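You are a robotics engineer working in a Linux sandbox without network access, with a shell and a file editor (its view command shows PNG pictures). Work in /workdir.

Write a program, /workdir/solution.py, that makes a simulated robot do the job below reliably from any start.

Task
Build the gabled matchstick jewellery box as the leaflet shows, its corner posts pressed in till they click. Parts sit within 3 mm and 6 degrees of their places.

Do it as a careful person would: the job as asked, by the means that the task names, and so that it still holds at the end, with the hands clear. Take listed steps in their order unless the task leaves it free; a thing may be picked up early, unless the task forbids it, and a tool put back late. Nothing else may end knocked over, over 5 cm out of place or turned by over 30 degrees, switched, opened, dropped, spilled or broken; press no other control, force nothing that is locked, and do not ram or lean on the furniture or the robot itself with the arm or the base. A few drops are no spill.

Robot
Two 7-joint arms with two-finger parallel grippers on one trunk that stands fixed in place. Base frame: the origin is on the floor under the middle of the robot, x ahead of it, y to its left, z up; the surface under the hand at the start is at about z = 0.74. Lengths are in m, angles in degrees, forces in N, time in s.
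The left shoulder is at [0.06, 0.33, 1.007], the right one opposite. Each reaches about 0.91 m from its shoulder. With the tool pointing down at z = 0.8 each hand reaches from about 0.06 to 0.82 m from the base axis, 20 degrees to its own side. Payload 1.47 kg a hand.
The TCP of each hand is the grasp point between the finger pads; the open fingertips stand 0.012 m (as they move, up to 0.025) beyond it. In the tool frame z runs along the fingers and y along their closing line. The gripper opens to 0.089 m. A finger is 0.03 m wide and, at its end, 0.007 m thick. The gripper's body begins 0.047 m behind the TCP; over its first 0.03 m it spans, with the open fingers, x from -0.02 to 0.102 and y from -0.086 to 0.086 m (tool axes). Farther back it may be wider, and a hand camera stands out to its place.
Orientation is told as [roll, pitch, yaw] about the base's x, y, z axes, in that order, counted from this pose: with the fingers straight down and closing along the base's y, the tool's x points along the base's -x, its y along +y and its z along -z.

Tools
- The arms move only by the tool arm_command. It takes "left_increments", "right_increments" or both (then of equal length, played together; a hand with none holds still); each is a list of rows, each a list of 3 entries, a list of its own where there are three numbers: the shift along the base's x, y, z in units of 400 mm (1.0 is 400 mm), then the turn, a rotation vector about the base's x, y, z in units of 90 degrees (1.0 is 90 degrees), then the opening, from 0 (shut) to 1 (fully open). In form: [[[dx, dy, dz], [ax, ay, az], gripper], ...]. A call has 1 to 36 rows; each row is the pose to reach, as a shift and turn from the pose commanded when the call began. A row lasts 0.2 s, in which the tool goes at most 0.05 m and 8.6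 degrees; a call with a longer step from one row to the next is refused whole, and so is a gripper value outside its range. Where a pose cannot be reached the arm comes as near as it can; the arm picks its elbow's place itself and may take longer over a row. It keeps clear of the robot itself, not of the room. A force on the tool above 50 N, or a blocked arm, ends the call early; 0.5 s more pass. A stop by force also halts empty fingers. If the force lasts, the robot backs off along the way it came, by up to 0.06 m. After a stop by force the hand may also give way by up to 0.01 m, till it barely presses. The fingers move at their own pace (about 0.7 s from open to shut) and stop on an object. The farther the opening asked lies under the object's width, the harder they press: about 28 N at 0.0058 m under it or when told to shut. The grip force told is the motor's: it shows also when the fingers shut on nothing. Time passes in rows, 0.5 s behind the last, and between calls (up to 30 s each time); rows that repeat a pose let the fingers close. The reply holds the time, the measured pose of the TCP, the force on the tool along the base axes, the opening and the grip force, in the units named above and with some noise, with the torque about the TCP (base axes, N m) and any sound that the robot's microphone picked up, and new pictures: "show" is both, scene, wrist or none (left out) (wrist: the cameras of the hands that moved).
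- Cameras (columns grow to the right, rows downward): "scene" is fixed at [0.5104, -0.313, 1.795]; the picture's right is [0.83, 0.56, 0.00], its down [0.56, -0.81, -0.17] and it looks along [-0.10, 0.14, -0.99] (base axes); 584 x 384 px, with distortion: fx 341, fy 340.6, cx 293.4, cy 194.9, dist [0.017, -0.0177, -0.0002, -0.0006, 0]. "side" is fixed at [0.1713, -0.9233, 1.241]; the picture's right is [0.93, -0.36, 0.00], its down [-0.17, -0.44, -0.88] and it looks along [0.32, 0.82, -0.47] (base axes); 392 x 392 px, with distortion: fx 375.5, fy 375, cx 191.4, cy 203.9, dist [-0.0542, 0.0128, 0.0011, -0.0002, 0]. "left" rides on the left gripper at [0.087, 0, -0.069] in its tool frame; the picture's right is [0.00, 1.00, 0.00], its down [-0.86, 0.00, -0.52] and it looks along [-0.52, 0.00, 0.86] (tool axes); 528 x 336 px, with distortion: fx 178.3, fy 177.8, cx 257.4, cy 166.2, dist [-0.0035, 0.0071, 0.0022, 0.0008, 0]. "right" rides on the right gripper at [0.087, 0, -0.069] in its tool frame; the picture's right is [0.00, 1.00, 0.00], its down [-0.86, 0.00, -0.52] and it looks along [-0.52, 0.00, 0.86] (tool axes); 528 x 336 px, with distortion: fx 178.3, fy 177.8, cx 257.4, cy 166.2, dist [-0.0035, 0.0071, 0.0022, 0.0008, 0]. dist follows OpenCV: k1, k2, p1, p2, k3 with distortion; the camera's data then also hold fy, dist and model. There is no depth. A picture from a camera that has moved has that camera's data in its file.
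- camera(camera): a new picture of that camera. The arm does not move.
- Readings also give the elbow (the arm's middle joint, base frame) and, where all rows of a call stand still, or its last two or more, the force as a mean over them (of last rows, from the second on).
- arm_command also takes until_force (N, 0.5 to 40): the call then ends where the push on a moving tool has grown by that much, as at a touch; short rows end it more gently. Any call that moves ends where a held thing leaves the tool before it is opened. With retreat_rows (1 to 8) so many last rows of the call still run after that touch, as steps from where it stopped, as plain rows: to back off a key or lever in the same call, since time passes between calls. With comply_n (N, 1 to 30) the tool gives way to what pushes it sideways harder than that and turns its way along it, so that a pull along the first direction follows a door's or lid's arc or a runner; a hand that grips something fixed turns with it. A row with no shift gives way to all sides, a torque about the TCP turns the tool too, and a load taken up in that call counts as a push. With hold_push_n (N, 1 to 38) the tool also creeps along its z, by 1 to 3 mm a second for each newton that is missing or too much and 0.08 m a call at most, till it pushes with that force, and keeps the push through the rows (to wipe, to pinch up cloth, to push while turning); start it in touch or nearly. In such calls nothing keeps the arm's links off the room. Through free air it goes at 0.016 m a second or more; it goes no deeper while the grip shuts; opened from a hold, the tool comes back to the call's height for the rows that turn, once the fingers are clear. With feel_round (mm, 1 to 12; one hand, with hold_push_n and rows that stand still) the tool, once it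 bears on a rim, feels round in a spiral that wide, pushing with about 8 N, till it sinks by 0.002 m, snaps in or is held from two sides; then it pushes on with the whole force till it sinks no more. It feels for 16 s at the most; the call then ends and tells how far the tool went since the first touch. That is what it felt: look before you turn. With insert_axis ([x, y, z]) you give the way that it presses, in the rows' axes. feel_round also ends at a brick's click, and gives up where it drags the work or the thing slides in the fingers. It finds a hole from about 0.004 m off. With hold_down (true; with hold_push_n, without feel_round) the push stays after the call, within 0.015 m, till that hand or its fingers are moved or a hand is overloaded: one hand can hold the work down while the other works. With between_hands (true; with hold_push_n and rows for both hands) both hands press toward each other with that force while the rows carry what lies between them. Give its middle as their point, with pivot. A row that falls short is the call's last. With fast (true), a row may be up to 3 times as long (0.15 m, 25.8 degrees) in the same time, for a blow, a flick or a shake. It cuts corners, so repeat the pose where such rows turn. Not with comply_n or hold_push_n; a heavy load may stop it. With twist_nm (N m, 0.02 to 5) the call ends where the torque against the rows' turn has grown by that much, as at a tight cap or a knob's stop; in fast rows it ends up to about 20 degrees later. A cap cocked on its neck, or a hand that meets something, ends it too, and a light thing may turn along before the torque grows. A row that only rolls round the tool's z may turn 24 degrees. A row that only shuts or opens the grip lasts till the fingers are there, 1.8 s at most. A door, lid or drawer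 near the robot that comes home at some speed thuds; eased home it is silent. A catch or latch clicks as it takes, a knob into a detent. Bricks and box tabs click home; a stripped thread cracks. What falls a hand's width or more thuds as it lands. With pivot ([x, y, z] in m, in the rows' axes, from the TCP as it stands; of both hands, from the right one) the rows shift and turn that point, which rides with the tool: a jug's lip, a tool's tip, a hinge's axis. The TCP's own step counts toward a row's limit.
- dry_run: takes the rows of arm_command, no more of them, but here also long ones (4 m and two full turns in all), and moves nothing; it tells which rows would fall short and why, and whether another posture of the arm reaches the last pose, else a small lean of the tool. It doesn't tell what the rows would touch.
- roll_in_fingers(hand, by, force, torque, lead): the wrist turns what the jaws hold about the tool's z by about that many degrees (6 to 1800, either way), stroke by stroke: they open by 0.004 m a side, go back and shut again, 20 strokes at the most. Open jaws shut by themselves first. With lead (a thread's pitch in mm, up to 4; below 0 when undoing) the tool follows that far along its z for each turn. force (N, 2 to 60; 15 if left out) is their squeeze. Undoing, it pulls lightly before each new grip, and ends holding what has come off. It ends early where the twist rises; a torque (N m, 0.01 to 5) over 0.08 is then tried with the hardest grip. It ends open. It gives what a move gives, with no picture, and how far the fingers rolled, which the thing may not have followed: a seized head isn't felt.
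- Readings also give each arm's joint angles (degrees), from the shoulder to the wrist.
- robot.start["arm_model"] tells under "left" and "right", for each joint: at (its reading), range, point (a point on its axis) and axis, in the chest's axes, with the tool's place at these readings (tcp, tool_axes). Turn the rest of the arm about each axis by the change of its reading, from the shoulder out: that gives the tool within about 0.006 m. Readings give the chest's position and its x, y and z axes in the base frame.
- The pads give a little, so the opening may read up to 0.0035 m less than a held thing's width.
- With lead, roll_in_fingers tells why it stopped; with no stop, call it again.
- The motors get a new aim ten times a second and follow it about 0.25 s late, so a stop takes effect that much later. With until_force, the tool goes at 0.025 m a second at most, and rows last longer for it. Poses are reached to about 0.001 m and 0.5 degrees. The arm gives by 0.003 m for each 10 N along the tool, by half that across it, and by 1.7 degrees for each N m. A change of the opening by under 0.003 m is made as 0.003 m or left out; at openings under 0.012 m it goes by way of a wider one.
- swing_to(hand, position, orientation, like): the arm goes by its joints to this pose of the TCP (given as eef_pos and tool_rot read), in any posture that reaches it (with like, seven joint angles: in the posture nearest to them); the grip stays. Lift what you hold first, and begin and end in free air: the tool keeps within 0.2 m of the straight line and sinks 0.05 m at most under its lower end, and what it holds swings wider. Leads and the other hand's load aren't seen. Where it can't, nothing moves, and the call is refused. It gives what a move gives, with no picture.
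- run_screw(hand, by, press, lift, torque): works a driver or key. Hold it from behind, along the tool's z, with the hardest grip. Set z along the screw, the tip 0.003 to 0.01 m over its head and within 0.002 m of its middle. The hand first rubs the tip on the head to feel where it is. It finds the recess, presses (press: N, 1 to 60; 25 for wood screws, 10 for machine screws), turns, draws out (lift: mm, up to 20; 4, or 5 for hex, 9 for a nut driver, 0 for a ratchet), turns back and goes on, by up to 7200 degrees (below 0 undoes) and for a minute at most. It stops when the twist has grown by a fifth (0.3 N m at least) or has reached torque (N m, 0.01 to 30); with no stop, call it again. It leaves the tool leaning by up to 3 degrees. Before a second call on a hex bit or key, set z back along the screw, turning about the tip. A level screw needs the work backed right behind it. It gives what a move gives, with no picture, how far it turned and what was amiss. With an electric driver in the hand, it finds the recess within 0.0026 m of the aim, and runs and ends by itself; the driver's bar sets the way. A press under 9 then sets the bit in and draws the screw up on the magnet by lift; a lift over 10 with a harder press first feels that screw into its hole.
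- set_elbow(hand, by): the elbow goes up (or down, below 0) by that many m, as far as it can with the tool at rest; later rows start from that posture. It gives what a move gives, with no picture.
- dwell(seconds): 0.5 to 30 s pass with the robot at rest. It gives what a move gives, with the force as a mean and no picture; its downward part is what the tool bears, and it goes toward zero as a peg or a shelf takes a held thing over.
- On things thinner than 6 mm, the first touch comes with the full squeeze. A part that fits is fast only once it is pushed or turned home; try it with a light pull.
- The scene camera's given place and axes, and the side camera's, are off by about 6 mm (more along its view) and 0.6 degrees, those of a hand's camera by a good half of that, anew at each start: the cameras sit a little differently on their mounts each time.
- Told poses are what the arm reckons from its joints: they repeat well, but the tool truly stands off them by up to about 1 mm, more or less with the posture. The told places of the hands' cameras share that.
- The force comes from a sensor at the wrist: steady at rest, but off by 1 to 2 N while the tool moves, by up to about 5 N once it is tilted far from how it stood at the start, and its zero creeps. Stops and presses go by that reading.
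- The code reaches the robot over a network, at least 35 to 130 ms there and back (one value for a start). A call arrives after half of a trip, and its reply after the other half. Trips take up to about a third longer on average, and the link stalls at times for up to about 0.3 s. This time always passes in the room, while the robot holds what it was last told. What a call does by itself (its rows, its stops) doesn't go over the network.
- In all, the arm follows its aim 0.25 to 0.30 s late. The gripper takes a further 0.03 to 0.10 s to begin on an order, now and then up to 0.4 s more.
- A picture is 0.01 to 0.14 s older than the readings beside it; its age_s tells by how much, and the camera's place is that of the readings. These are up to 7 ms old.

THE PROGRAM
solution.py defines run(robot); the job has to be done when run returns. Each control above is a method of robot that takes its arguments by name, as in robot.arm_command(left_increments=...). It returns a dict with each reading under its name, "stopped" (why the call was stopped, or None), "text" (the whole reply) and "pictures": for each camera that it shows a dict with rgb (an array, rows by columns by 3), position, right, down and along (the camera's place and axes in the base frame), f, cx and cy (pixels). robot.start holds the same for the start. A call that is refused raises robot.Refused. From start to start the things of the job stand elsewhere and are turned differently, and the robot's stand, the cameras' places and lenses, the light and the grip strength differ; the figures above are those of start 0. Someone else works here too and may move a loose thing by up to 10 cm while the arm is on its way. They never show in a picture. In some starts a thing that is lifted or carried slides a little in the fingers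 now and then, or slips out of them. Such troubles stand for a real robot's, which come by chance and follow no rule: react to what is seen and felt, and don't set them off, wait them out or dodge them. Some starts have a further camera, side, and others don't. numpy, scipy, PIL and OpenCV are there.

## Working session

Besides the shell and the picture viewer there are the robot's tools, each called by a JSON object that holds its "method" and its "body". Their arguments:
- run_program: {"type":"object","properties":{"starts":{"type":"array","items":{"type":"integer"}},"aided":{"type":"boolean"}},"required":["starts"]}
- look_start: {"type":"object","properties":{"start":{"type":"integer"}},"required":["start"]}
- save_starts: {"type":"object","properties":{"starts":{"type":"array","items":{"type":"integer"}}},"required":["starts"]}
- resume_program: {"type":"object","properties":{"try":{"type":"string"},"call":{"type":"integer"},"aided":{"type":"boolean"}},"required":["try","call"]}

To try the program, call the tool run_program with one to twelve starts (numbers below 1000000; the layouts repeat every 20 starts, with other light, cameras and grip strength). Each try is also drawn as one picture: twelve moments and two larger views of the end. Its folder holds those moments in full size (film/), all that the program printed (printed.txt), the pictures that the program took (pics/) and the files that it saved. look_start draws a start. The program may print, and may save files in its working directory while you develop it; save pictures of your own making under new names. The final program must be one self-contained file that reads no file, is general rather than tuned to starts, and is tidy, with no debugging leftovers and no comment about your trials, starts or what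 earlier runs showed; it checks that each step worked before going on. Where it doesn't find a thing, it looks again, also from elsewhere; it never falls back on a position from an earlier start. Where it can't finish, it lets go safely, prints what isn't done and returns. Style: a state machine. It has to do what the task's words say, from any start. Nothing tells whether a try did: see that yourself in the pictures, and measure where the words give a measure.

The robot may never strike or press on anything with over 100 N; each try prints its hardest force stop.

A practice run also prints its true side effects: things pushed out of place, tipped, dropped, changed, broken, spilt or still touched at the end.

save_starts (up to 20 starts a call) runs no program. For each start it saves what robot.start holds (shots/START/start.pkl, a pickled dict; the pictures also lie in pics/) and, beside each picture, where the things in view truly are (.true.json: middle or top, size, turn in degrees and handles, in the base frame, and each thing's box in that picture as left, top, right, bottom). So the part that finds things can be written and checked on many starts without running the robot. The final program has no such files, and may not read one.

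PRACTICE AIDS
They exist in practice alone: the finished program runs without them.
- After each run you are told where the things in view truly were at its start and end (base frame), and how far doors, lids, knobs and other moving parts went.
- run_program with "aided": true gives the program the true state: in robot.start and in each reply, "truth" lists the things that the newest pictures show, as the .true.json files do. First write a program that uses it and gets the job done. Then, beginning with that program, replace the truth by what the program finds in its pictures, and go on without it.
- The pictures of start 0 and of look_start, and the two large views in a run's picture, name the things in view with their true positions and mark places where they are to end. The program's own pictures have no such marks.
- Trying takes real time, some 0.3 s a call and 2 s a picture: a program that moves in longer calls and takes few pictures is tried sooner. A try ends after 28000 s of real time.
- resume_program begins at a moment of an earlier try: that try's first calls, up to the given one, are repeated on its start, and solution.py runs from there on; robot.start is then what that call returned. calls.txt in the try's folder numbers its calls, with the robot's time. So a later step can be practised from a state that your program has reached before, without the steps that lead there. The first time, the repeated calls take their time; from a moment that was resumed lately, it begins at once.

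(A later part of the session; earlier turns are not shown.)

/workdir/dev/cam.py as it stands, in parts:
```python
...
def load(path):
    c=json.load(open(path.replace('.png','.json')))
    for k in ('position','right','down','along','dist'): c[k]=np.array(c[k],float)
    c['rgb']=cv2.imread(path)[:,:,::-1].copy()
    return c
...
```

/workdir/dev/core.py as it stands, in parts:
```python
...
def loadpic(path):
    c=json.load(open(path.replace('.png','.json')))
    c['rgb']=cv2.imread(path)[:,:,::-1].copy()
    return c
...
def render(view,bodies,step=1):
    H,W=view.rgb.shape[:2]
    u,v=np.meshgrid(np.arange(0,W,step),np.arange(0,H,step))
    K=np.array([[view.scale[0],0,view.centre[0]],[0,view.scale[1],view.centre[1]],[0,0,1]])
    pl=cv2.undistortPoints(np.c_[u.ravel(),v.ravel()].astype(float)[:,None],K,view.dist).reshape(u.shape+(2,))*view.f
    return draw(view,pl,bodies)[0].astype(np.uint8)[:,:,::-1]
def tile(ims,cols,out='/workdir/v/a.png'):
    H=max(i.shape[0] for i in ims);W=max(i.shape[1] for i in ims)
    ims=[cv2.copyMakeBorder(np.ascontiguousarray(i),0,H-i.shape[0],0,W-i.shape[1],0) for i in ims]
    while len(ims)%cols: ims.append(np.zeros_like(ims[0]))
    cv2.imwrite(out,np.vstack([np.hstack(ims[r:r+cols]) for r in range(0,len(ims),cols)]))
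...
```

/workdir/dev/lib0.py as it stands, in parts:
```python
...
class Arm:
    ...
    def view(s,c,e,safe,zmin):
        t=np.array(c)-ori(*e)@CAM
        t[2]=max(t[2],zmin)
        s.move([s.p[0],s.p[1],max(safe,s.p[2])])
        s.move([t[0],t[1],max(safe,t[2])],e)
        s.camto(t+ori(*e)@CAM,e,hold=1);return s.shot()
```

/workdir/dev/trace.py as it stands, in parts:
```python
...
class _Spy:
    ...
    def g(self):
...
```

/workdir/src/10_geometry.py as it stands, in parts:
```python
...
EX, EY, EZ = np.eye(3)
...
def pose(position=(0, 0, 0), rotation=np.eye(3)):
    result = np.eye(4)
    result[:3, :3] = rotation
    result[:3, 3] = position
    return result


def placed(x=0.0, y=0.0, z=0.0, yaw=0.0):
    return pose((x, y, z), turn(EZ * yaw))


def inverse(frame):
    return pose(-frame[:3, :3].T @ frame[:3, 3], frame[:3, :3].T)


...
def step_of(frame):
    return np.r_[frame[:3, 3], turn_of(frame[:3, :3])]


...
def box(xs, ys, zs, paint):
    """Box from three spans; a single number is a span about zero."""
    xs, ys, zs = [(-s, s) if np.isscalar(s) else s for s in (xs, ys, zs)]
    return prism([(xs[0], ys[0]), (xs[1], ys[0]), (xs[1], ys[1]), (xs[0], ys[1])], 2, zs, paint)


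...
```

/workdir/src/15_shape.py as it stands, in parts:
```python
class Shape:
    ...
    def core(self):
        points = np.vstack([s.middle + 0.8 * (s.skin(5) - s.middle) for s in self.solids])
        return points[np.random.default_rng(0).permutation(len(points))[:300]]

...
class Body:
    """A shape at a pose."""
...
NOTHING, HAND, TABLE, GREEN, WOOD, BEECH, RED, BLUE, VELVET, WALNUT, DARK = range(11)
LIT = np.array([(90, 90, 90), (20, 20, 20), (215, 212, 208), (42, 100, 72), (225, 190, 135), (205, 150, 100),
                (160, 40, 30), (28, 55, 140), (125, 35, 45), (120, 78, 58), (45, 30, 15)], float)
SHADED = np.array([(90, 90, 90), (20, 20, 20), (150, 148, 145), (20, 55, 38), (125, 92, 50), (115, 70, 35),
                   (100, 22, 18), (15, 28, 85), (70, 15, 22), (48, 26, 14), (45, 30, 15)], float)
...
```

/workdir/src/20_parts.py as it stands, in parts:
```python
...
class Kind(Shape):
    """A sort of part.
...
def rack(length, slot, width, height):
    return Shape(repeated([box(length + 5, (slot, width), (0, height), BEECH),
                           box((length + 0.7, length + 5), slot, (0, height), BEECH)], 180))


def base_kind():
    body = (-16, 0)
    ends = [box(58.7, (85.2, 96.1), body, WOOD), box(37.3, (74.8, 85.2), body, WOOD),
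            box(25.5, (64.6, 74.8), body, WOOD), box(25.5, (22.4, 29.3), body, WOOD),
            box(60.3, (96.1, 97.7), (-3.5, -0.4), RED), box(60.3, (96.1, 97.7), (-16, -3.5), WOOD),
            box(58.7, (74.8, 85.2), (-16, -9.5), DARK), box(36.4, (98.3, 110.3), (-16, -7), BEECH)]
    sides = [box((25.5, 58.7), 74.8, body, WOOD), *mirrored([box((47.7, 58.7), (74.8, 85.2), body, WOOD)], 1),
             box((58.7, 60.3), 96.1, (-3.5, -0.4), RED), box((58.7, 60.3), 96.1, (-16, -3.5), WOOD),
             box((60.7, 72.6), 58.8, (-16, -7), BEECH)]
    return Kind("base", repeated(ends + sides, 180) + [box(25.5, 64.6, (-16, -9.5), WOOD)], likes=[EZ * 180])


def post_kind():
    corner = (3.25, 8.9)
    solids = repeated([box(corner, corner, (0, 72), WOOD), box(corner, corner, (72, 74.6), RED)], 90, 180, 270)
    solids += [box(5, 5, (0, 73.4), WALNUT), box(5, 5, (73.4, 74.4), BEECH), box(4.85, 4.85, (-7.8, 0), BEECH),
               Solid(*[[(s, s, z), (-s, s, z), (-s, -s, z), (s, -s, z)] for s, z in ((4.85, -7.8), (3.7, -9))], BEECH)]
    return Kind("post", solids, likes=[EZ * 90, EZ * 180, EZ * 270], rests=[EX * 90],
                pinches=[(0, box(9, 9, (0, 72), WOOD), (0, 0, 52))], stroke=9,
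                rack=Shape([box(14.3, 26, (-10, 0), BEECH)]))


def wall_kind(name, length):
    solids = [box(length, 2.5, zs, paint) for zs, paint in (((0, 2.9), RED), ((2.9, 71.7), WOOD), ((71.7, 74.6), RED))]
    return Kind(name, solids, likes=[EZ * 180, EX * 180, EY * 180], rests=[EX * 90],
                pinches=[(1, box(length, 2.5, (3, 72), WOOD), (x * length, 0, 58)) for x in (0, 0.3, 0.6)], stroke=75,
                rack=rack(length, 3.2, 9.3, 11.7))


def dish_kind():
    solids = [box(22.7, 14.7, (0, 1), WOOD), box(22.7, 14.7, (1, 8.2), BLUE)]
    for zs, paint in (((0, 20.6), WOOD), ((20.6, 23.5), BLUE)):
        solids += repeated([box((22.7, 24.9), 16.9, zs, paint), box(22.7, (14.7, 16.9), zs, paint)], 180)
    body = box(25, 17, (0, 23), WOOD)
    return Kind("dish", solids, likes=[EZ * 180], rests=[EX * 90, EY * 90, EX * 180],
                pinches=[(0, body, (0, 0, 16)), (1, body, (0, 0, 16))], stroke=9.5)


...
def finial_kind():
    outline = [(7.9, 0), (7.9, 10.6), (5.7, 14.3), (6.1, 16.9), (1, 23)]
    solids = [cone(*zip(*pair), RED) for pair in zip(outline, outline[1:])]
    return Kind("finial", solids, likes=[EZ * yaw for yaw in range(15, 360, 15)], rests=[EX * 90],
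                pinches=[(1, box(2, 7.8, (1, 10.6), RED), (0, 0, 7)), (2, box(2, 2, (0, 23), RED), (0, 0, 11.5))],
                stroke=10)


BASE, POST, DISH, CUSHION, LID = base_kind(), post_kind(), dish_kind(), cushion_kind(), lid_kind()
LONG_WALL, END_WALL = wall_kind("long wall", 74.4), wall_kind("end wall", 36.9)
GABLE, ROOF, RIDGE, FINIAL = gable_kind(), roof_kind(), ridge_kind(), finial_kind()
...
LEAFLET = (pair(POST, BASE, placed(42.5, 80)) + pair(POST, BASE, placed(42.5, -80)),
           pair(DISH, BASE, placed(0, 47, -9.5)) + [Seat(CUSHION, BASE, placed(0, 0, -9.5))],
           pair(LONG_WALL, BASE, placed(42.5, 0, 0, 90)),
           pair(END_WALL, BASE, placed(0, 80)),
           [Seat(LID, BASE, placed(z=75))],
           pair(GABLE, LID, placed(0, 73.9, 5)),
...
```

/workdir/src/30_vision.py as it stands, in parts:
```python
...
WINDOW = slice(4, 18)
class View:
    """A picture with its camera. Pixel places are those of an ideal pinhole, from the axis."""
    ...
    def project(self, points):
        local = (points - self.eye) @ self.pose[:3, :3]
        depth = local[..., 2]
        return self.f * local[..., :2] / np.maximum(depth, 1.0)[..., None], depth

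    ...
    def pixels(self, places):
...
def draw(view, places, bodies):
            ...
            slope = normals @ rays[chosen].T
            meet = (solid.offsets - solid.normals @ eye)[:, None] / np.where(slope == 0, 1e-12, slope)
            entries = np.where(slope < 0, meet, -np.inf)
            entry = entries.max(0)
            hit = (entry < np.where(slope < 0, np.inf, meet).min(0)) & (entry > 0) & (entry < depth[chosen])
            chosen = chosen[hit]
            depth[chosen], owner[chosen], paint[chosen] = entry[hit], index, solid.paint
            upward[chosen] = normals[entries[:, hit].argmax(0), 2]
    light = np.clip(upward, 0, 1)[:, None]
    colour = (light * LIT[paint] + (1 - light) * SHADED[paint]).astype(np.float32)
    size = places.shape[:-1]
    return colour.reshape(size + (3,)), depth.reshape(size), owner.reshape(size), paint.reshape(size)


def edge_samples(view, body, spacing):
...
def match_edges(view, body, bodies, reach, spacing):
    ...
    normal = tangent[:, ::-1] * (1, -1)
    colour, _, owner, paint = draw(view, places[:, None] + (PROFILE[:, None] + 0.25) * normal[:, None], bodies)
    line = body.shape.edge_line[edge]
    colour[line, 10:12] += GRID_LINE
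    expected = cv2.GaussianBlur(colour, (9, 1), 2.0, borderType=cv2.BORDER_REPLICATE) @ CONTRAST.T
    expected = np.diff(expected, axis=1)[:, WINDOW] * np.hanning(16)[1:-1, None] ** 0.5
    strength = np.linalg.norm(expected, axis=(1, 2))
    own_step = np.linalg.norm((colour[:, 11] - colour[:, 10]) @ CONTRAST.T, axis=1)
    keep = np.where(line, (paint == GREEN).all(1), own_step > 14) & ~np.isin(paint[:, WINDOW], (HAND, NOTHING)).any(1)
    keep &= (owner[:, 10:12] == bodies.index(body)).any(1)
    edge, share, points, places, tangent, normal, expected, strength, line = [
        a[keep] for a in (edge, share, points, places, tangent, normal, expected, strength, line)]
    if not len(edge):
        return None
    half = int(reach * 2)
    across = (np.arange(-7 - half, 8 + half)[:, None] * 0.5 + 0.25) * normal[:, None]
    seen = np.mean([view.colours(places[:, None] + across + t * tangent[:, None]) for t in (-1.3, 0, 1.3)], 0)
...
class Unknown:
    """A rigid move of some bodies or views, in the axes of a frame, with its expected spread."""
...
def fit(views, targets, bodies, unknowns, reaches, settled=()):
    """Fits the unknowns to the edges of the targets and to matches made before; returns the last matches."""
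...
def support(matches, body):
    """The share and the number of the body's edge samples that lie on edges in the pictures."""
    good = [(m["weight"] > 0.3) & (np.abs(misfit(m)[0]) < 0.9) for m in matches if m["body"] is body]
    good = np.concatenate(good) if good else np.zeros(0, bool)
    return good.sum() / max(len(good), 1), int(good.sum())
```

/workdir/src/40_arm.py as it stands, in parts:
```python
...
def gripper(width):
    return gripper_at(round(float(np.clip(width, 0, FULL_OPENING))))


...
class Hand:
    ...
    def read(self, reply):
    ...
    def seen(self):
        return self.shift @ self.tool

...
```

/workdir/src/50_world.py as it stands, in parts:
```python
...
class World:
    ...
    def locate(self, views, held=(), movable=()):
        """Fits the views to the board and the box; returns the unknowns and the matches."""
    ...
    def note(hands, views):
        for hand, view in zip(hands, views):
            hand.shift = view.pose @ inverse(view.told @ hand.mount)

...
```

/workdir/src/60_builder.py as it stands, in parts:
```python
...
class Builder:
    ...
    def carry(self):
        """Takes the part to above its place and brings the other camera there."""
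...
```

View /workdir/v/a.png

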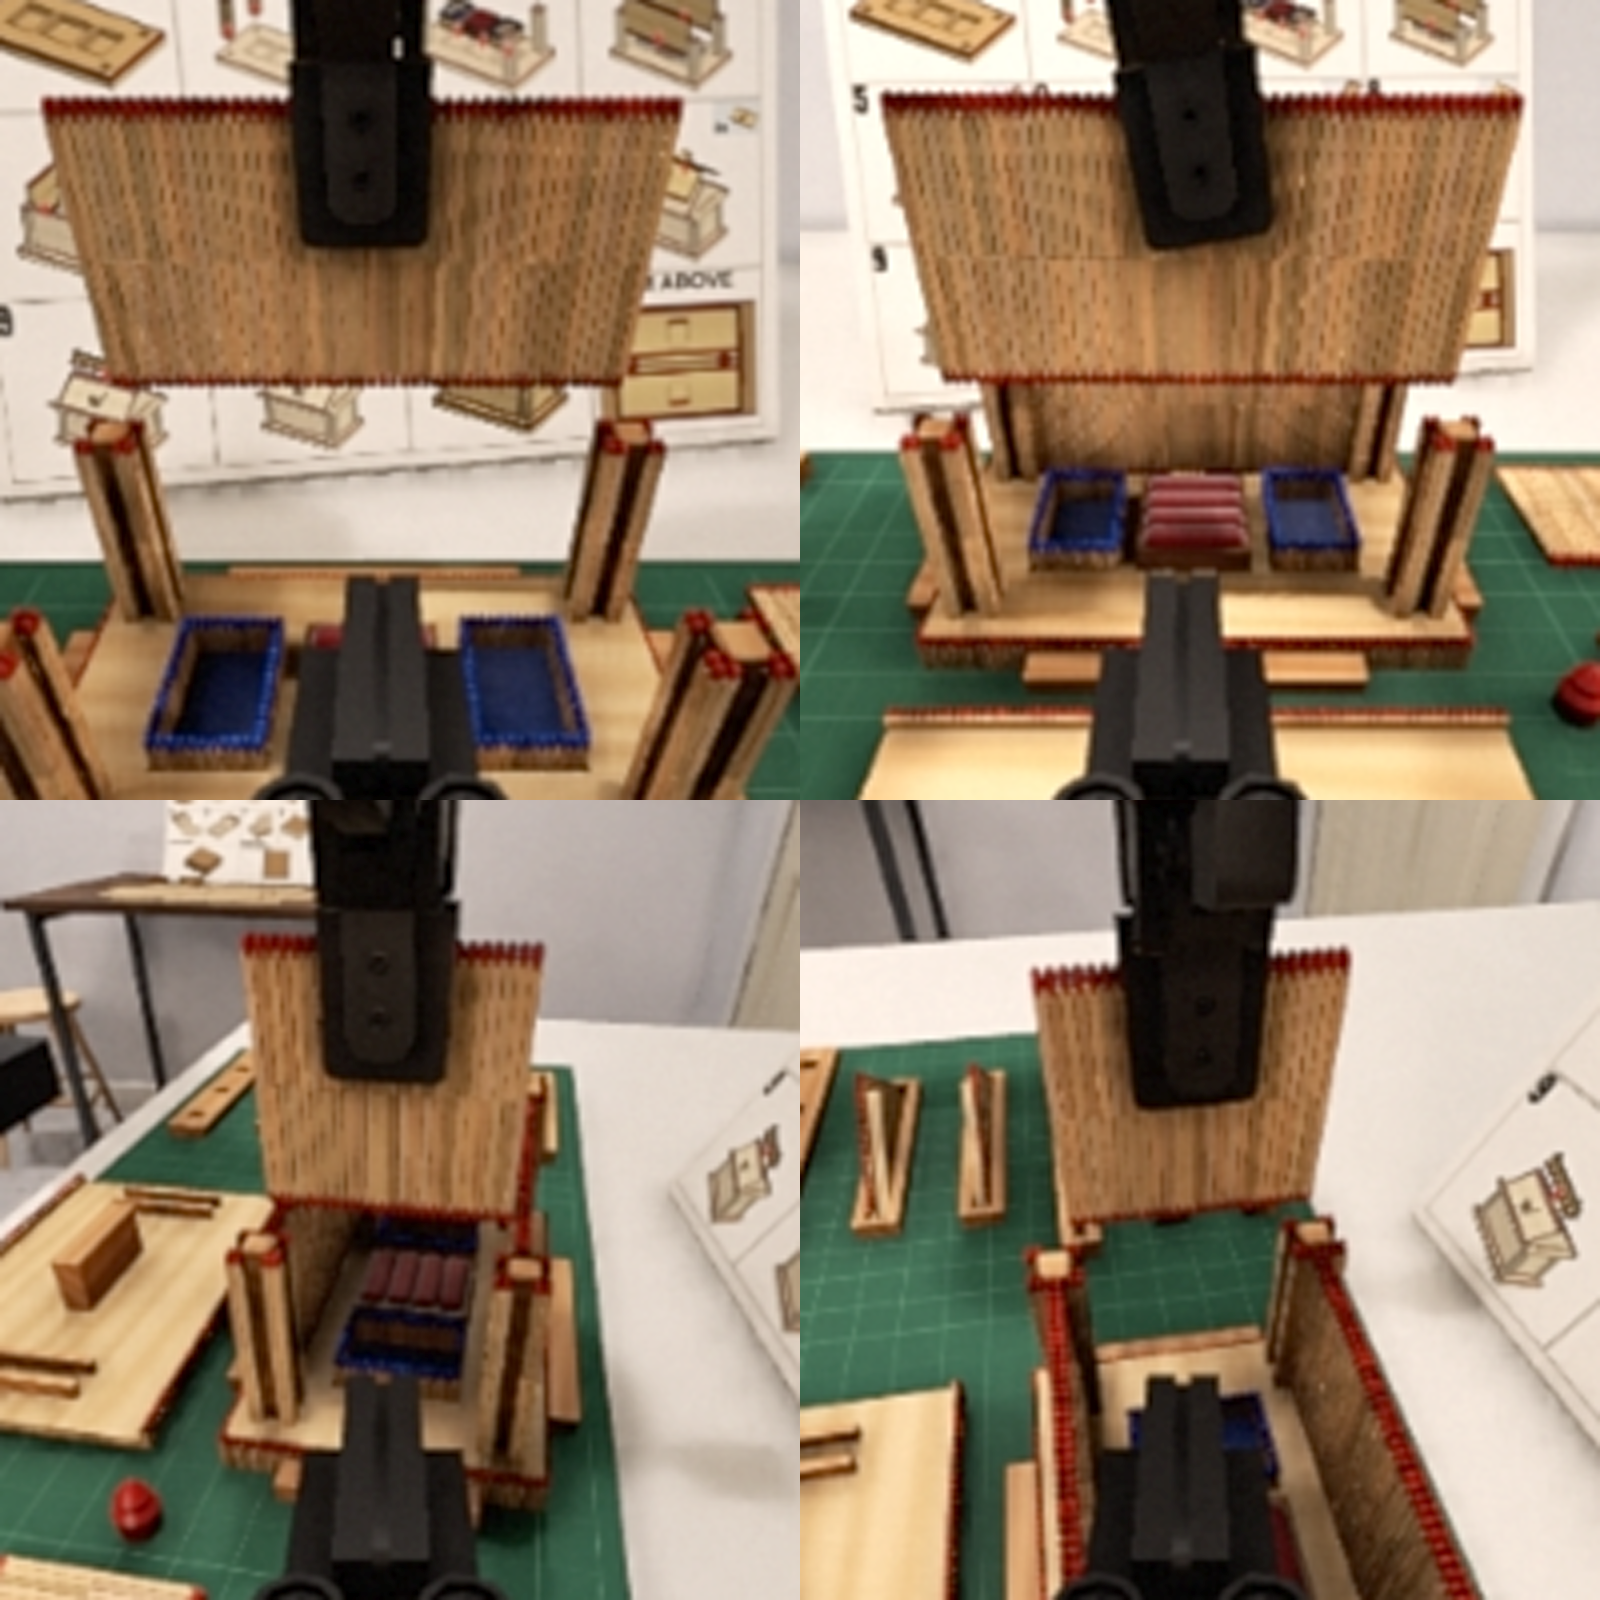

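```bash
cd /workdir && python - <<'E'
p='src/20_parts.py'; s=open(p).read()
i=s.index('def wall_kind'); j=s.index('def dish_kind')
s=s[:i]+'''def wall_kind(name, length, foot):
    solids = [box(length, 2.5, zs, paint) for zs, paint in (((0, 2.5), foot), ((2.5, 71.5), WOOD), ((71.5, 74.6), RED))]
    face, whole = box(length, 2.5, (3, 72), WOOD), box(length, 2.5, (0, 74.6), WOOD)
    pinches = [(1, face, (x * length, 0, 58)) for x in (0, 0.3, 0.6)]
    pinches += [(2, whole, (x, 0, 37)) for x in (0, 35)] if foot == RED else [(0, whole, (0, 0, z)) for z in (37, 20)]
    return Kind(name, solids, likes=[EZ * 180] + [EX * 180, EY * 180] * (foot == RED), rests=[EX * 90],
                pinches=pinches, stroke=75, rack=rack(length, 3.2, 9.3, 11.7))


'''+s[j:]
s=s.replace('wall_kind("long wall", 74.4), wall_kind("end wall", 36.9)','wall_kind("long wall", 74.4, RED), wall_kind("end wall", 36.9, WOOD)')
s=s.replace('stroke=9.5','stroke=10').replace('placed(0, 47, -9.5)','placed(0, 47, -10)').replace('placed(0, 0, -9.5)','placed(0, 0, -10)')
s=s.replace('box(25.5, 64.6, (-16, -9.5), WOOD)','box(25.5, 64.6, (-16, -10), WOOD)')
open(p,'w').write(s)
p='src/15_shape.py'; s=open(p).read()
s=s.replace('LIT = np.array([(90, 90, 90)','LIT = np.array([(160, 160, 162)').replace('SHADED = np.array([(90, 90, 90)','SHADED = np.array([(160, 160, 162)')
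open(p,'w').write(s)
p='src/30_vision.py'; s=open(p).read()
s=s.replace("~np.isin(paint[:, WINDOW], (HAND, NOTHING)).any(1)","(paint[:, WINDOW] != HAND).all(1)")
open(p,'w').write(s)
E
cat > dev/replay.py <<'E'
# offline access to the states and pictures of a dev run
exec(open('/workdir/dev/core.py').read())
import os
class FakeRobot:
    class Refused(Exception): pass
def _shared():
    d = {k: v for k, v in globals().items() if isinstance(v, Shape)}
    d.update({'rack_' + k: v.rack for k, v in list(d.items()) if isinstance(v, Kind) and v.rack})
    d.update({'seat%d_%d' % (i, j): s for i, st in enumerate(LEAFLET) for j, s in enumerate(st)})
    d.update({'class_' + k: v for k, v in globals().items() if isinstance(v, type)})
    d['robot'] = FakeRobot()
    return d
def states(run): return sorted((int(f.split('_')[0]), f[:-4].split('_',1)[1]) for f in os.listdir(f'/workdir/runs/{run}/st'))
def state(run, n, name):
    d = _shared()
    class U(pickle.Unpickler):
        def persistent_load(self, k): return d[k]
    return U(open(f'/workdir/runs/{run}/st/{n}_{name}.pkl', 'rb')).load()
def shots(run):
    fs=[f for f in sorted(glob.glob(f'/workdir/runs/{run}/pics/*.png'),key=lambda f:int(os.path.basename(f).split('_')[0])) if '/000_' not in f]
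    cam=[int(l.split()[0]) for l in open(f'/workdir/runs/{run}/calls.txt') if l.split()[-1]=='camera']
    return dict(zip(cam[-len(fs):],fs))
def views_at(b, files):
    w=b.world; vs=[]
    for f in files:
        h=[h for h in w.hands if h.name in f][0]
        v=View(loadpic(f),h.mount); h.tool=v.told@inverse(h.camera); vs.append((h,v))
    for h,v in vs:
        v.hands=[Body(gripper(g.width).from_camera if g is h else gripper(g.width),g.tool) for g in w.hands]
    return [h for h,v in vs],[v for h,v in vs]
E
cat > dev/sliptest.py <<'E'
exec(open('/workdir/dev/replay.py').read())
def trial(w,views,hand,part,start,spread,reaches):
    part.pose=hand.seen@start
    u=Unknown([part],spread,hand.seen)
    ms=fit(views,[part],w.scene+[part],[u],reaches)
    sh,n=support(ms,part); tot=n/max(sh,1e-6)
    return n-0.45*(tot-n),sh,inverse(hand.seen)@part.pose
for run in sys.argv[1:]:
    st=states(run); sh=shots(run)
    for k,(n,name) in enumerate(st):
        if name!='enter': continue
        b=state(run,n,name); w=b.world; j=b.job; hand=j.hand
        cs=[c for c in sh if c<=n][-2:]
        hs,views=views_at(b,[sh[c] for c in cs])
        j.part.pose=hand.seen@j.gripped
        w.locate(views,[j.part]); w.note(hs,views)
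        t=time.time(); out=[]
        s0,h0,f0=trial(w,views,hand,j.part,j.gripped,(0.6,0.8,0.4,0.3,0.4,0.4),(4,2.5,1.5))
        for s in (-9,-6,-3,0,3,6,9):
            sc,shr,f=trial(w,views,hand,j.part,pose((0,0,s))@j.gripped,(1,0.8,1,0.3,1.5,0.4),(3,1.5))
            d=step_of(f@inverse(j.gripped))
            out.append('%4.0f(%4.1f)'%(sc-s0,d[2]))
        print('%-9s %4.0f %.2f'%(j.part.kind.name,s0,h0),' '.join(out),'%.1fs'%(time.time()-t))
E
python dev/sliptest.py 018_start5 018_start9 018_start0 018_start7
```

```text
post        41 0.46  -33(-8.2)  -39(-5.5)  -18(-1.2)    3( 0.5)   -8( 3.6)  -41( 6.5)  -29(10.0) 0.3s
post        57 0.51  -63(-9.0)  -32(-6.8)  -43(-3.2)    7(-0.2)  -15( 1.8)  -28( 5.3)  -25(10.4) 0.4s
post        89 0.64  -88(-9.0)  -99(-5.3)  -72(-2.8)   -9(-0.3)  -54( 3.2)  -80( 7.1)  -82( 9.8) 0.3s
post        78 0.53  -60(-8.7)  -39(-4.7)  -39(-3.6)    1( 0.1)   -5( 0.7)  -20( 2.1)  -74( 9.0) 0.4s
dish        24 0.35 -174(-8.7) -107(-4.6)  -68(-0.8)    1( 0.8)  -10( 0.9)  -82( 1.9) -155( 8.8) 0.4s
dish        48 0.39 -157(-9.1) -146(-6.3)  -95(-2.3)   -6( 0.5)   -9( 0.7) -118( 5.8) -111( 9.1) 0.4s
cushion     -9 0.28  -78(-8.9)  -75(-6.0)  -50(-3.3)    3( 0.2)   20( 3.1)  -33( 5.5)  -29( 8.7) 0.3s
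long wall  296 0.81 -406(-9.0) -356(-5.7) -165(-1.5)   -7(-0.2) -124( 0.3) -348( 5.6) -366( 9.2) 0.4s
long wall  327 0.87 -393(-9.1) -168(-2.1)  -96(-1.2)   -6(-0.5) -352( 2.9) -381( 5.9) -376( 8.5) 0.4s
end wall    -1 0.31  -19(-9.0)   -9(-6.9)   -2(-2.6)   -7(-0.0)   34( 5.7)   75( 7.2)   62( 7.2) 0.4s
post        80 0.58  -83(-8.9)  -78(-6.7)  -44(-2.0)   -3(-0.2)  -22( 2.4)  -67( 5.8)  -53(10.4) 0.5s
post        64 0.52  -53(-9.6)  -35(-6.4)  -34(-1.3)    4( 1.1)   -4( 3.7)  -22( 5.6)  -28(10.9) 0.4s
post        71 0.56  -71(-9.1)  -32(-6.1)  -39(-1.2)    2( 1.9)    3( 3.6)  -20( 6.4)  -34(10.7) 0.4s
post        47 0.48  -52(-9.2)  -40(-6.2)  -30(-1.3)    1( 0.3)  -18( 3.0)  -27( 5.7)  -32(10.4) 0.4s
dish        60 0.42 -203(-8.0) -187(-6.2)    8( 0.2)    3( 0.3)  -27( 0.7)  -93( 2.2) -196( 8.6) 0.4s
dish        40 0.39 -150(-8.3) -150(-6.7)  -61(-0.3)   -4( 0.5)  -34( 0.6) -122( 2.9) -161( 8.7) 0.4s
cushion     89 0.60 -148(-9.2) -108(-4.8)  -87(-2.4)   -2(-0.7)   -5( 0.8)  -92( 5.7) -112( 8.0) 0.4s
long wall  303 0.83 -381(-8.4) -351(-5.4) -167(-1.7)  -11(-0.5) -358( 3.2) -370( 6.1) -385( 8.5) 0.4s
long wall  229 0.64 -315(-8.2)  -90(-2.0)  -74(-1.7)  -36(-0.2) -267( 2.9) -286( 6.5) -303( 8.4) 0.7s
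end wall    58 0.55  -51(-9.3)  -56(-6.2)    0(-0.9)   -2(-0.4)  -62( 3.1)  -64( 6.0)  -73( 9.0) 0.4s
end wall   125 0.80  -85(-8.6)  -69(-3.0)   -2(-1.1)    1(-0.7)  -91( 2.9)  -96( 5.5) -103( 8.9) 0.4s
post        95 0.61  -67(-8.9)  -36(-6.5)  -26(-2.2)    0(-0.6)  -16( 1.4)  -35( 4.8)  -27( 9.5) 0.5s
post        58 0.50  -61(-8.7)  -60(-5.7)  -49(-2.2)    1( 0.1)  -34( 2.8)  -40( 5.5)  -46( 9.5) 0.5s
post        74 0.55  -79(-8.8)  -87(-6.5)   -7(-0.7)   -2( 0.0)  -39( 2.6)  -53( 6.2)  -60( 9.3) 0.5s
post        60 0.52  -64(-8.6)  -36(-7.0)  -29(-3.1)    2(-0.4)  -18( 2.0)  -38( 5.9)  -44( 9.2) 0.4s
post        75 0.56  -80(-9.0)  -99(-6.0)  -37(-0.6)   -7( 0.2)  -31( 2.6)  -62( 6.8)  -49( 9.8) 0.4s
post        59 0.50  -59(-9.2)  -67(-5.7)  -33(-2.0)   -4( 0.9)  -18( 3.2)  -45( 5.8)  -21( 9.7) 0.4s
```

```bash
cd /workdir
grep -A14 "approach cushion" runs/018_start5/log.txt | cut -c1-220 | tail -9; cat > dev/t2.py <<'E'
exec(open('/workdir/dev/replay.py').read())
ims=[]
for run,idx in (('018_start9',1),('018_start9',2),('018_start5',6)):
    st=[s for s in states(run) if s[1]=='enter']; sh=shots(run)
    n,name=st[idx]
    b=state(run,n,name); w=b.world; j=b.job; hand=j.hand
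    cs=[c for c in sh if c<=n][-2:]
    hs,views=views_at(b,[sh[c] for c in cs])
    j.part.pose=hand.seen@j.gripped
    w.locate(views,[j.part]); w.note(hs,views); j.part.pose=hand.seen@j.gripped
    row=[]
    for v in views:
        c=v.pixels(v.project(j.part.middle)[0]).astype(int); c[1]=np.clip(c[1],90,240)
        for im in (v.rgb.astype(np.uint8)[:,:,::-1],render(v,w.scene+[j.part]+v.hands)):
            im=im[c[1]-60:c[1]+80,c[0]-45:c[0]+45]
            ims.append((255*(cv2.resize(im,None,fx=4,fy=4,interpolation=cv2.INTER_CUBIC)/255.)**0.6).astype(np.uint8))
tile(ims,4)
E
python dev/t2.py
```

```text
    measure share 0.31 n 66 slide [ 0.28 -0.13  0.33  0.03  0.02 -0.05] +- [0.21 0.22 0.33] off [-0.11 -0.9  38.15] [-0.   -0.17  0.16] true-seen [0.2 0.4 0.1] tilt 0 026_measure.jpg
    measure share 0.29 n 60 slide [ 0.12 -0.17  0.1  -0.   -0.06 -0.11] +- [0.21 0.23 0.31] off [-0.23  0.1  11.68] [-0.04 -0.04  0.29] true-seen [0.1 0.4 0.6] tilt 0 027_measure.jpg
#317 630s enter 
    insert h 8.08 F [-0.1  0.   0. ] M [ 0.   -0.02  0.  ] lat [ 0.18 -0.01]
    insert h 5.88 F [-0.1  0.1  0. ] M [-0.02 -0.01  0.  ] lat [-0.12  0.09]
#319 634s insert 
    insert h -0.52 F [-0.2  0.3  1. ] M [-0.03  0.03 -0.02] lat [ 0.03 -0.1 ]
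#320 637s release 
#322 641s verify 
```

View /workdir/v/a.png

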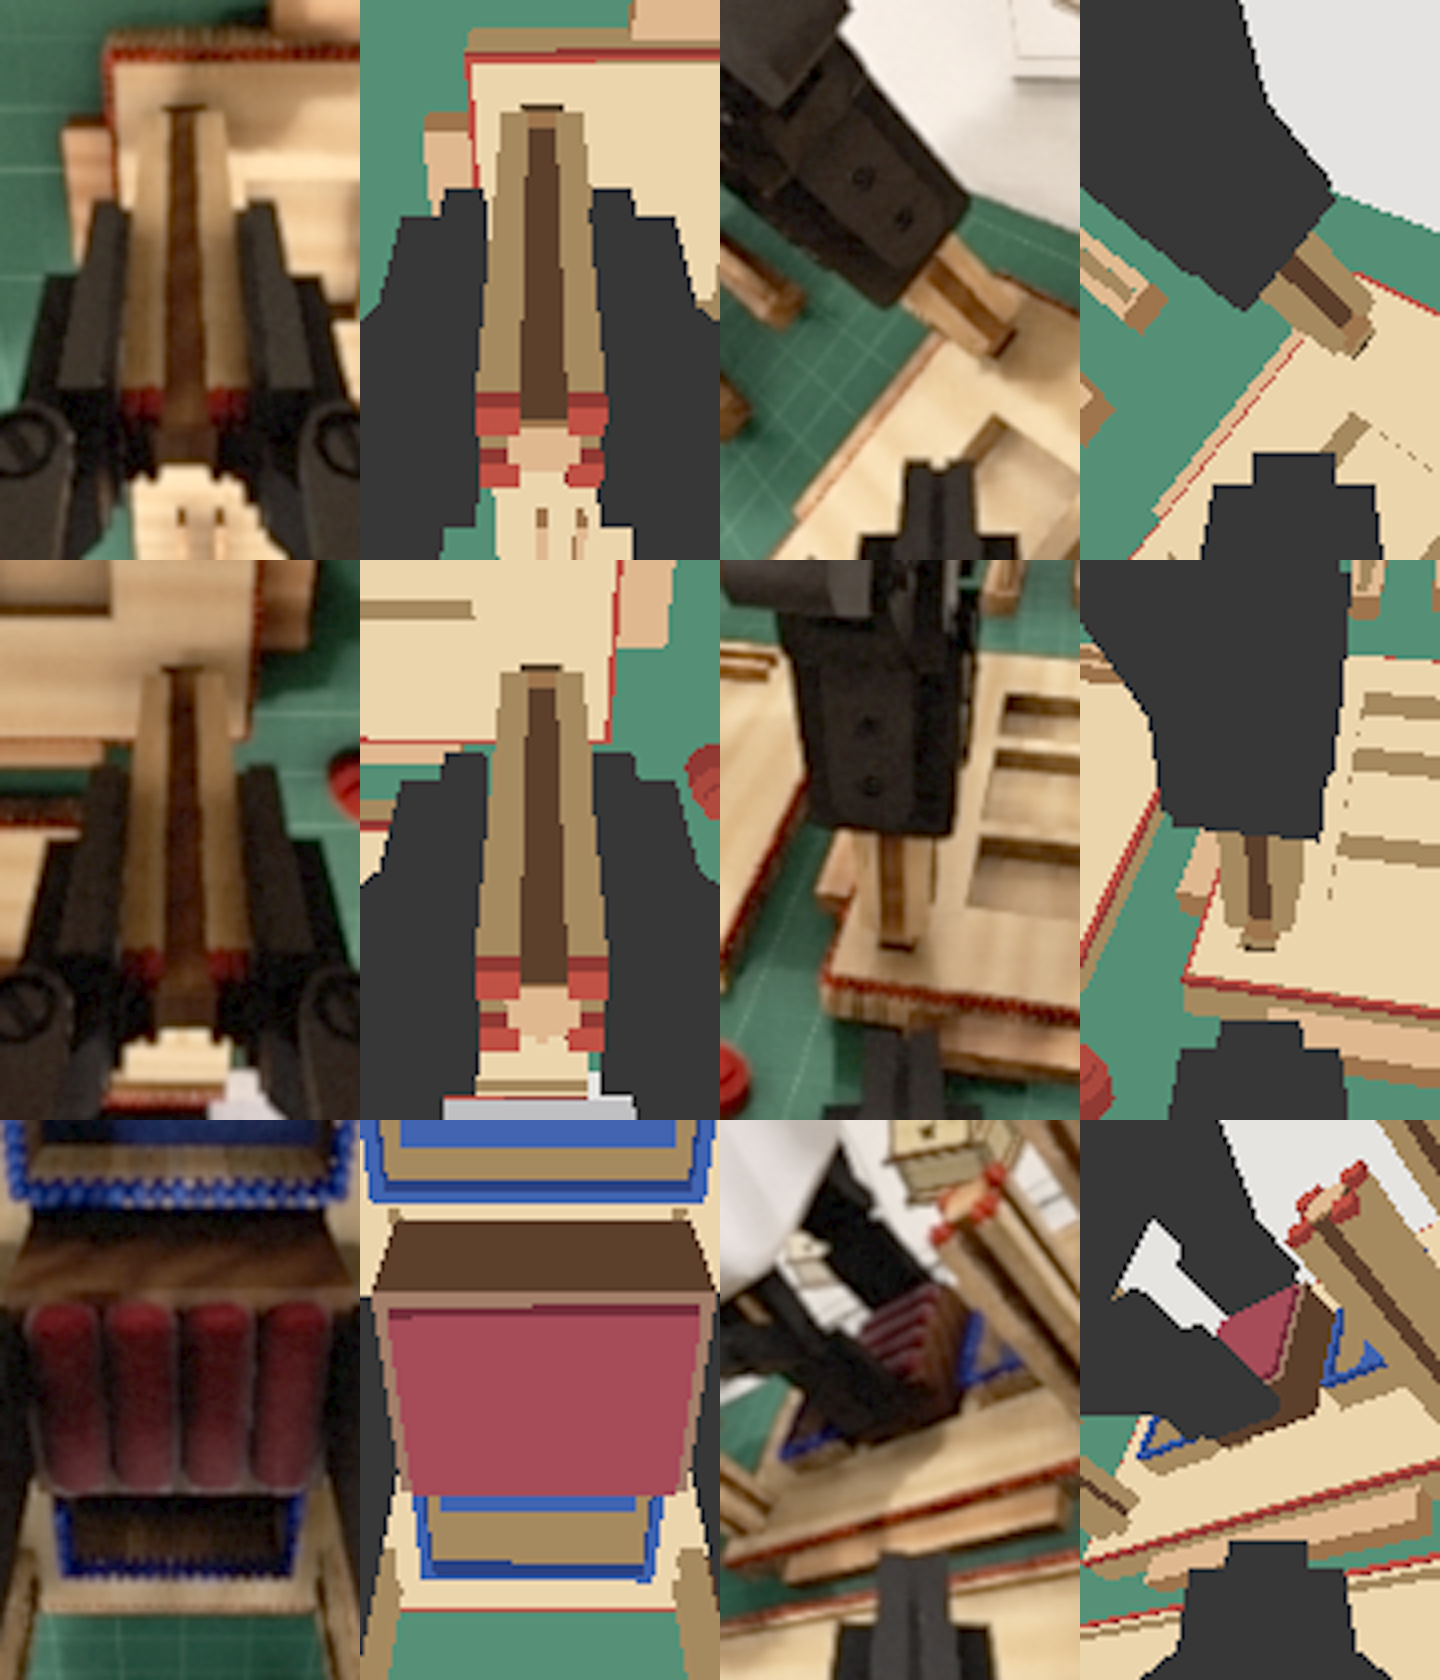

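```bash
cd /workdir && python - <<'E'
p='src/30_vision.py'; s=open(p).read()
s=s.replace('''    light = np.clip(upward, 0, 1)[:, None]
    colour = (light * LIT[paint] + (1 - light) * SHADED[paint]).astype(np.float32)
''','''    light = np.clip(upward, 0, 1)[:, None]
    points = view.eye + rays * np.minimum(depth, 2000)[:, None]
    shadow = sum(np.exp(-np.sum((points - carry(hand.pose, -10 * EZ)) ** 2, 1) / 42 ** 2) for hand in view.hands)
    sky = 1 - 0.85 * np.clip(shadow, 0, 1)[..., None]
    colour = (light * sky * LIT[paint] + (1 - light) * (0.6 + 0.4 * sky) * SHADED[paint]).astype(np.float32)
''')
open(p,'w').write(s)
p='src/20_parts.py'; s=open(p).read()
s=s.replace("box(corner, corner, (0, 72), WOOD), box(corner, corner, (72, 74.6), RED)","box(corner, corner, (0, 71.3), WOOD), box(corner, corner, (71.3, 74.2), RED)")
s=s.replace("box(4.85, 4.85, (-7.8, 0), BEECH)","box(4.85, 4.85, (-7.8, 0), WALNUT)").replace("(3.7, -9))], BEECH)]","(3.7, -9))], WALNUT)]")
open(p,'w').write(s)
E
python dev/sliptest.py 018_start5 018_start9 018_start0 018_start7
```

```text
post        63 0.55  -32(-8.4)  -51(-5.4)   13(-1.9)   11( 0.2)  -29( 3.8)  -50( 6.8)  -36( 8.8) 0.3s
post        69 0.55  -64(-9.4)  -40(-6.8)   -9(-2.1)    8( 0.3)  -38( 2.5)  -31( 6.8)  -47( 9.1) 0.4s
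post        71 0.59  -54(-9.1)  -58(-5.8)  -21(-2.9)   22( 0.6)  -26( 3.0)  -58( 5.6)  -49( 9.6) 0.3s
post       100 0.62  -72(-8.5)  -61(-6.1)  -45(-3.2)   -2(-0.8)  -30( 3.0)  -30( 3.9)  -90( 9.2) 0.4s
dish        18 0.35 -128(-8.7)  -48(-4.5)  -69(-1.1)    5( 0.7)    5( 0.8)  -90( 3.7) -120( 8.8) 0.4s
dish        53 0.42 -130(-9.1) -118(-5.9)  -71(-1.8)   -7( 0.3)  -15( 0.7)  -98( 5.7)  -99( 9.0) 0.4s
cushion     15 0.38  -62(-8.8)  -57(-6.3)  -44(-4.0)   -0( 0.1)  -27( 2.6)  -39( 6.2)  -53( 8.9) 0.3s
long wall  327 0.88 -414(-8.9) -355(-5.7) -169(-1.5)    2(-0.2) -130( 0.2) -358( 5.3) -388( 9.1) 0.3s
long wall  326 0.88 -368(-9.1) -343(-5.6)  -66(-0.8)  -10(-0.4) -309( 0.9) -373( 5.9) -376( 8.5) 0.4s
end wall    -6 0.29   -9(-8.6)  -11(-6.2)    2(-2.3)    3(-1.0)   40( 5.7)   70( 7.3)   63( 7.4) 0.4s
post        93 0.63  -77(-8.5)  -76(-5.6)  -42(-3.0)    8( 0.4)  -68( 3.5)  -98( 6.5)  -79( 8.9) 0.4s
post        78 0.57  -60(-9.2)  -27(-6.4)  -34(-3.1)   23( 1.1)    9( 3.5)  -39( 5.8)  -45( 9.7) 0.3s
post        95 0.64  -83(-8.3)  -50(-5.5)  -57(-2.3)    1( 1.5)   -7( 4.1)  -45( 7.6)  -57( 9.8) 0.3s
post        75 0.58  -49(-7.6)  -54(-6.0)   -7(-2.1)    0(-0.2)  -29( 3.9)  -47( 6.1)  -62( 8.9) 0.3s
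dish        52 0.43 -151(-7.6) -150(-6.7)   -0( 0.0)    1( 0.1)  -69( 2.0)  -98( 2.7) -163( 8.6) 0.4s
dish        57 0.46 -113(-8.3)  -88(-4.3)  -53(-0.4)   -3( 0.2)  -17( 0.3) -140( 5.5) -144( 8.6) 0.4s
cushion     54 0.56  -83(-8.8)  -77(-5.7)   -9(-1.4)    3(-0.9)  -51( 1.7)  -66( 5.0)  -66( 8.1) 0.4s
long wall  342 0.91 -383(-7.9) -365(-5.2) -185(-1.6)  -12(-0.4) -377( 2.9) -379( 5.9) -400( 8.3) 0.3s
long wall  270 0.70 -343(-7.7) -148(-2.2)  -58(-1.5)  -74(-0.3) -295( 3.1) -302( 6.0) -326( 8.3) 0.5s
end wall    59 0.58  -59(-9.2)  -65(-6.0)   -0(-1.0)    4(-0.8)  -54( 3.1)  -58( 6.0)  -63( 9.0) 0.4s
end wall   117 0.80  -89(-9.0)  -45(-2.2)    5(-1.2)    2(-1.0)  -79( 2.8)  -85( 6.3)  -90( 8.9) 0.3s
post       107 0.65  -49(-8.2)  -39(-5.0)  -22(-2.7)   -3(-0.5)  -48( 3.4)  -57( 5.6)  -47( 8.6) 0.4s
post        56 0.50  -50(-9.3)  -47(-6.3)  -26(-2.6)   17(-0.1)  -33( 4.0)  -33( 6.5)  -28( 8.6) 0.5s
post        74 0.55  -73(-9.0)  -63(-5.3)  -33(-2.5)    7( 0.2)  -40( 3.4)  -54( 6.3)  -57( 8.4) 0.5s
post        85 0.60  -76(-8.3)  -77(-5.4)  -25(-2.1)    7(-0.4)  -55( 2.9)  -59( 6.1)  -51( 7.8) 0.3s
post        68 0.56  -82(-9.1)  -76(-5.6)  -71(-2.7)  -10(-0.3)  -32( 3.2)  -78( 6.5)  -49( 8.6) 0.4s
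post        85 0.60  -58(-8.1)  -48(-5.5)  -18(-2.3)    3( 0.1)  -45( 2.6)  -54( 7.2)  -52( 8.5) 0.4s
```

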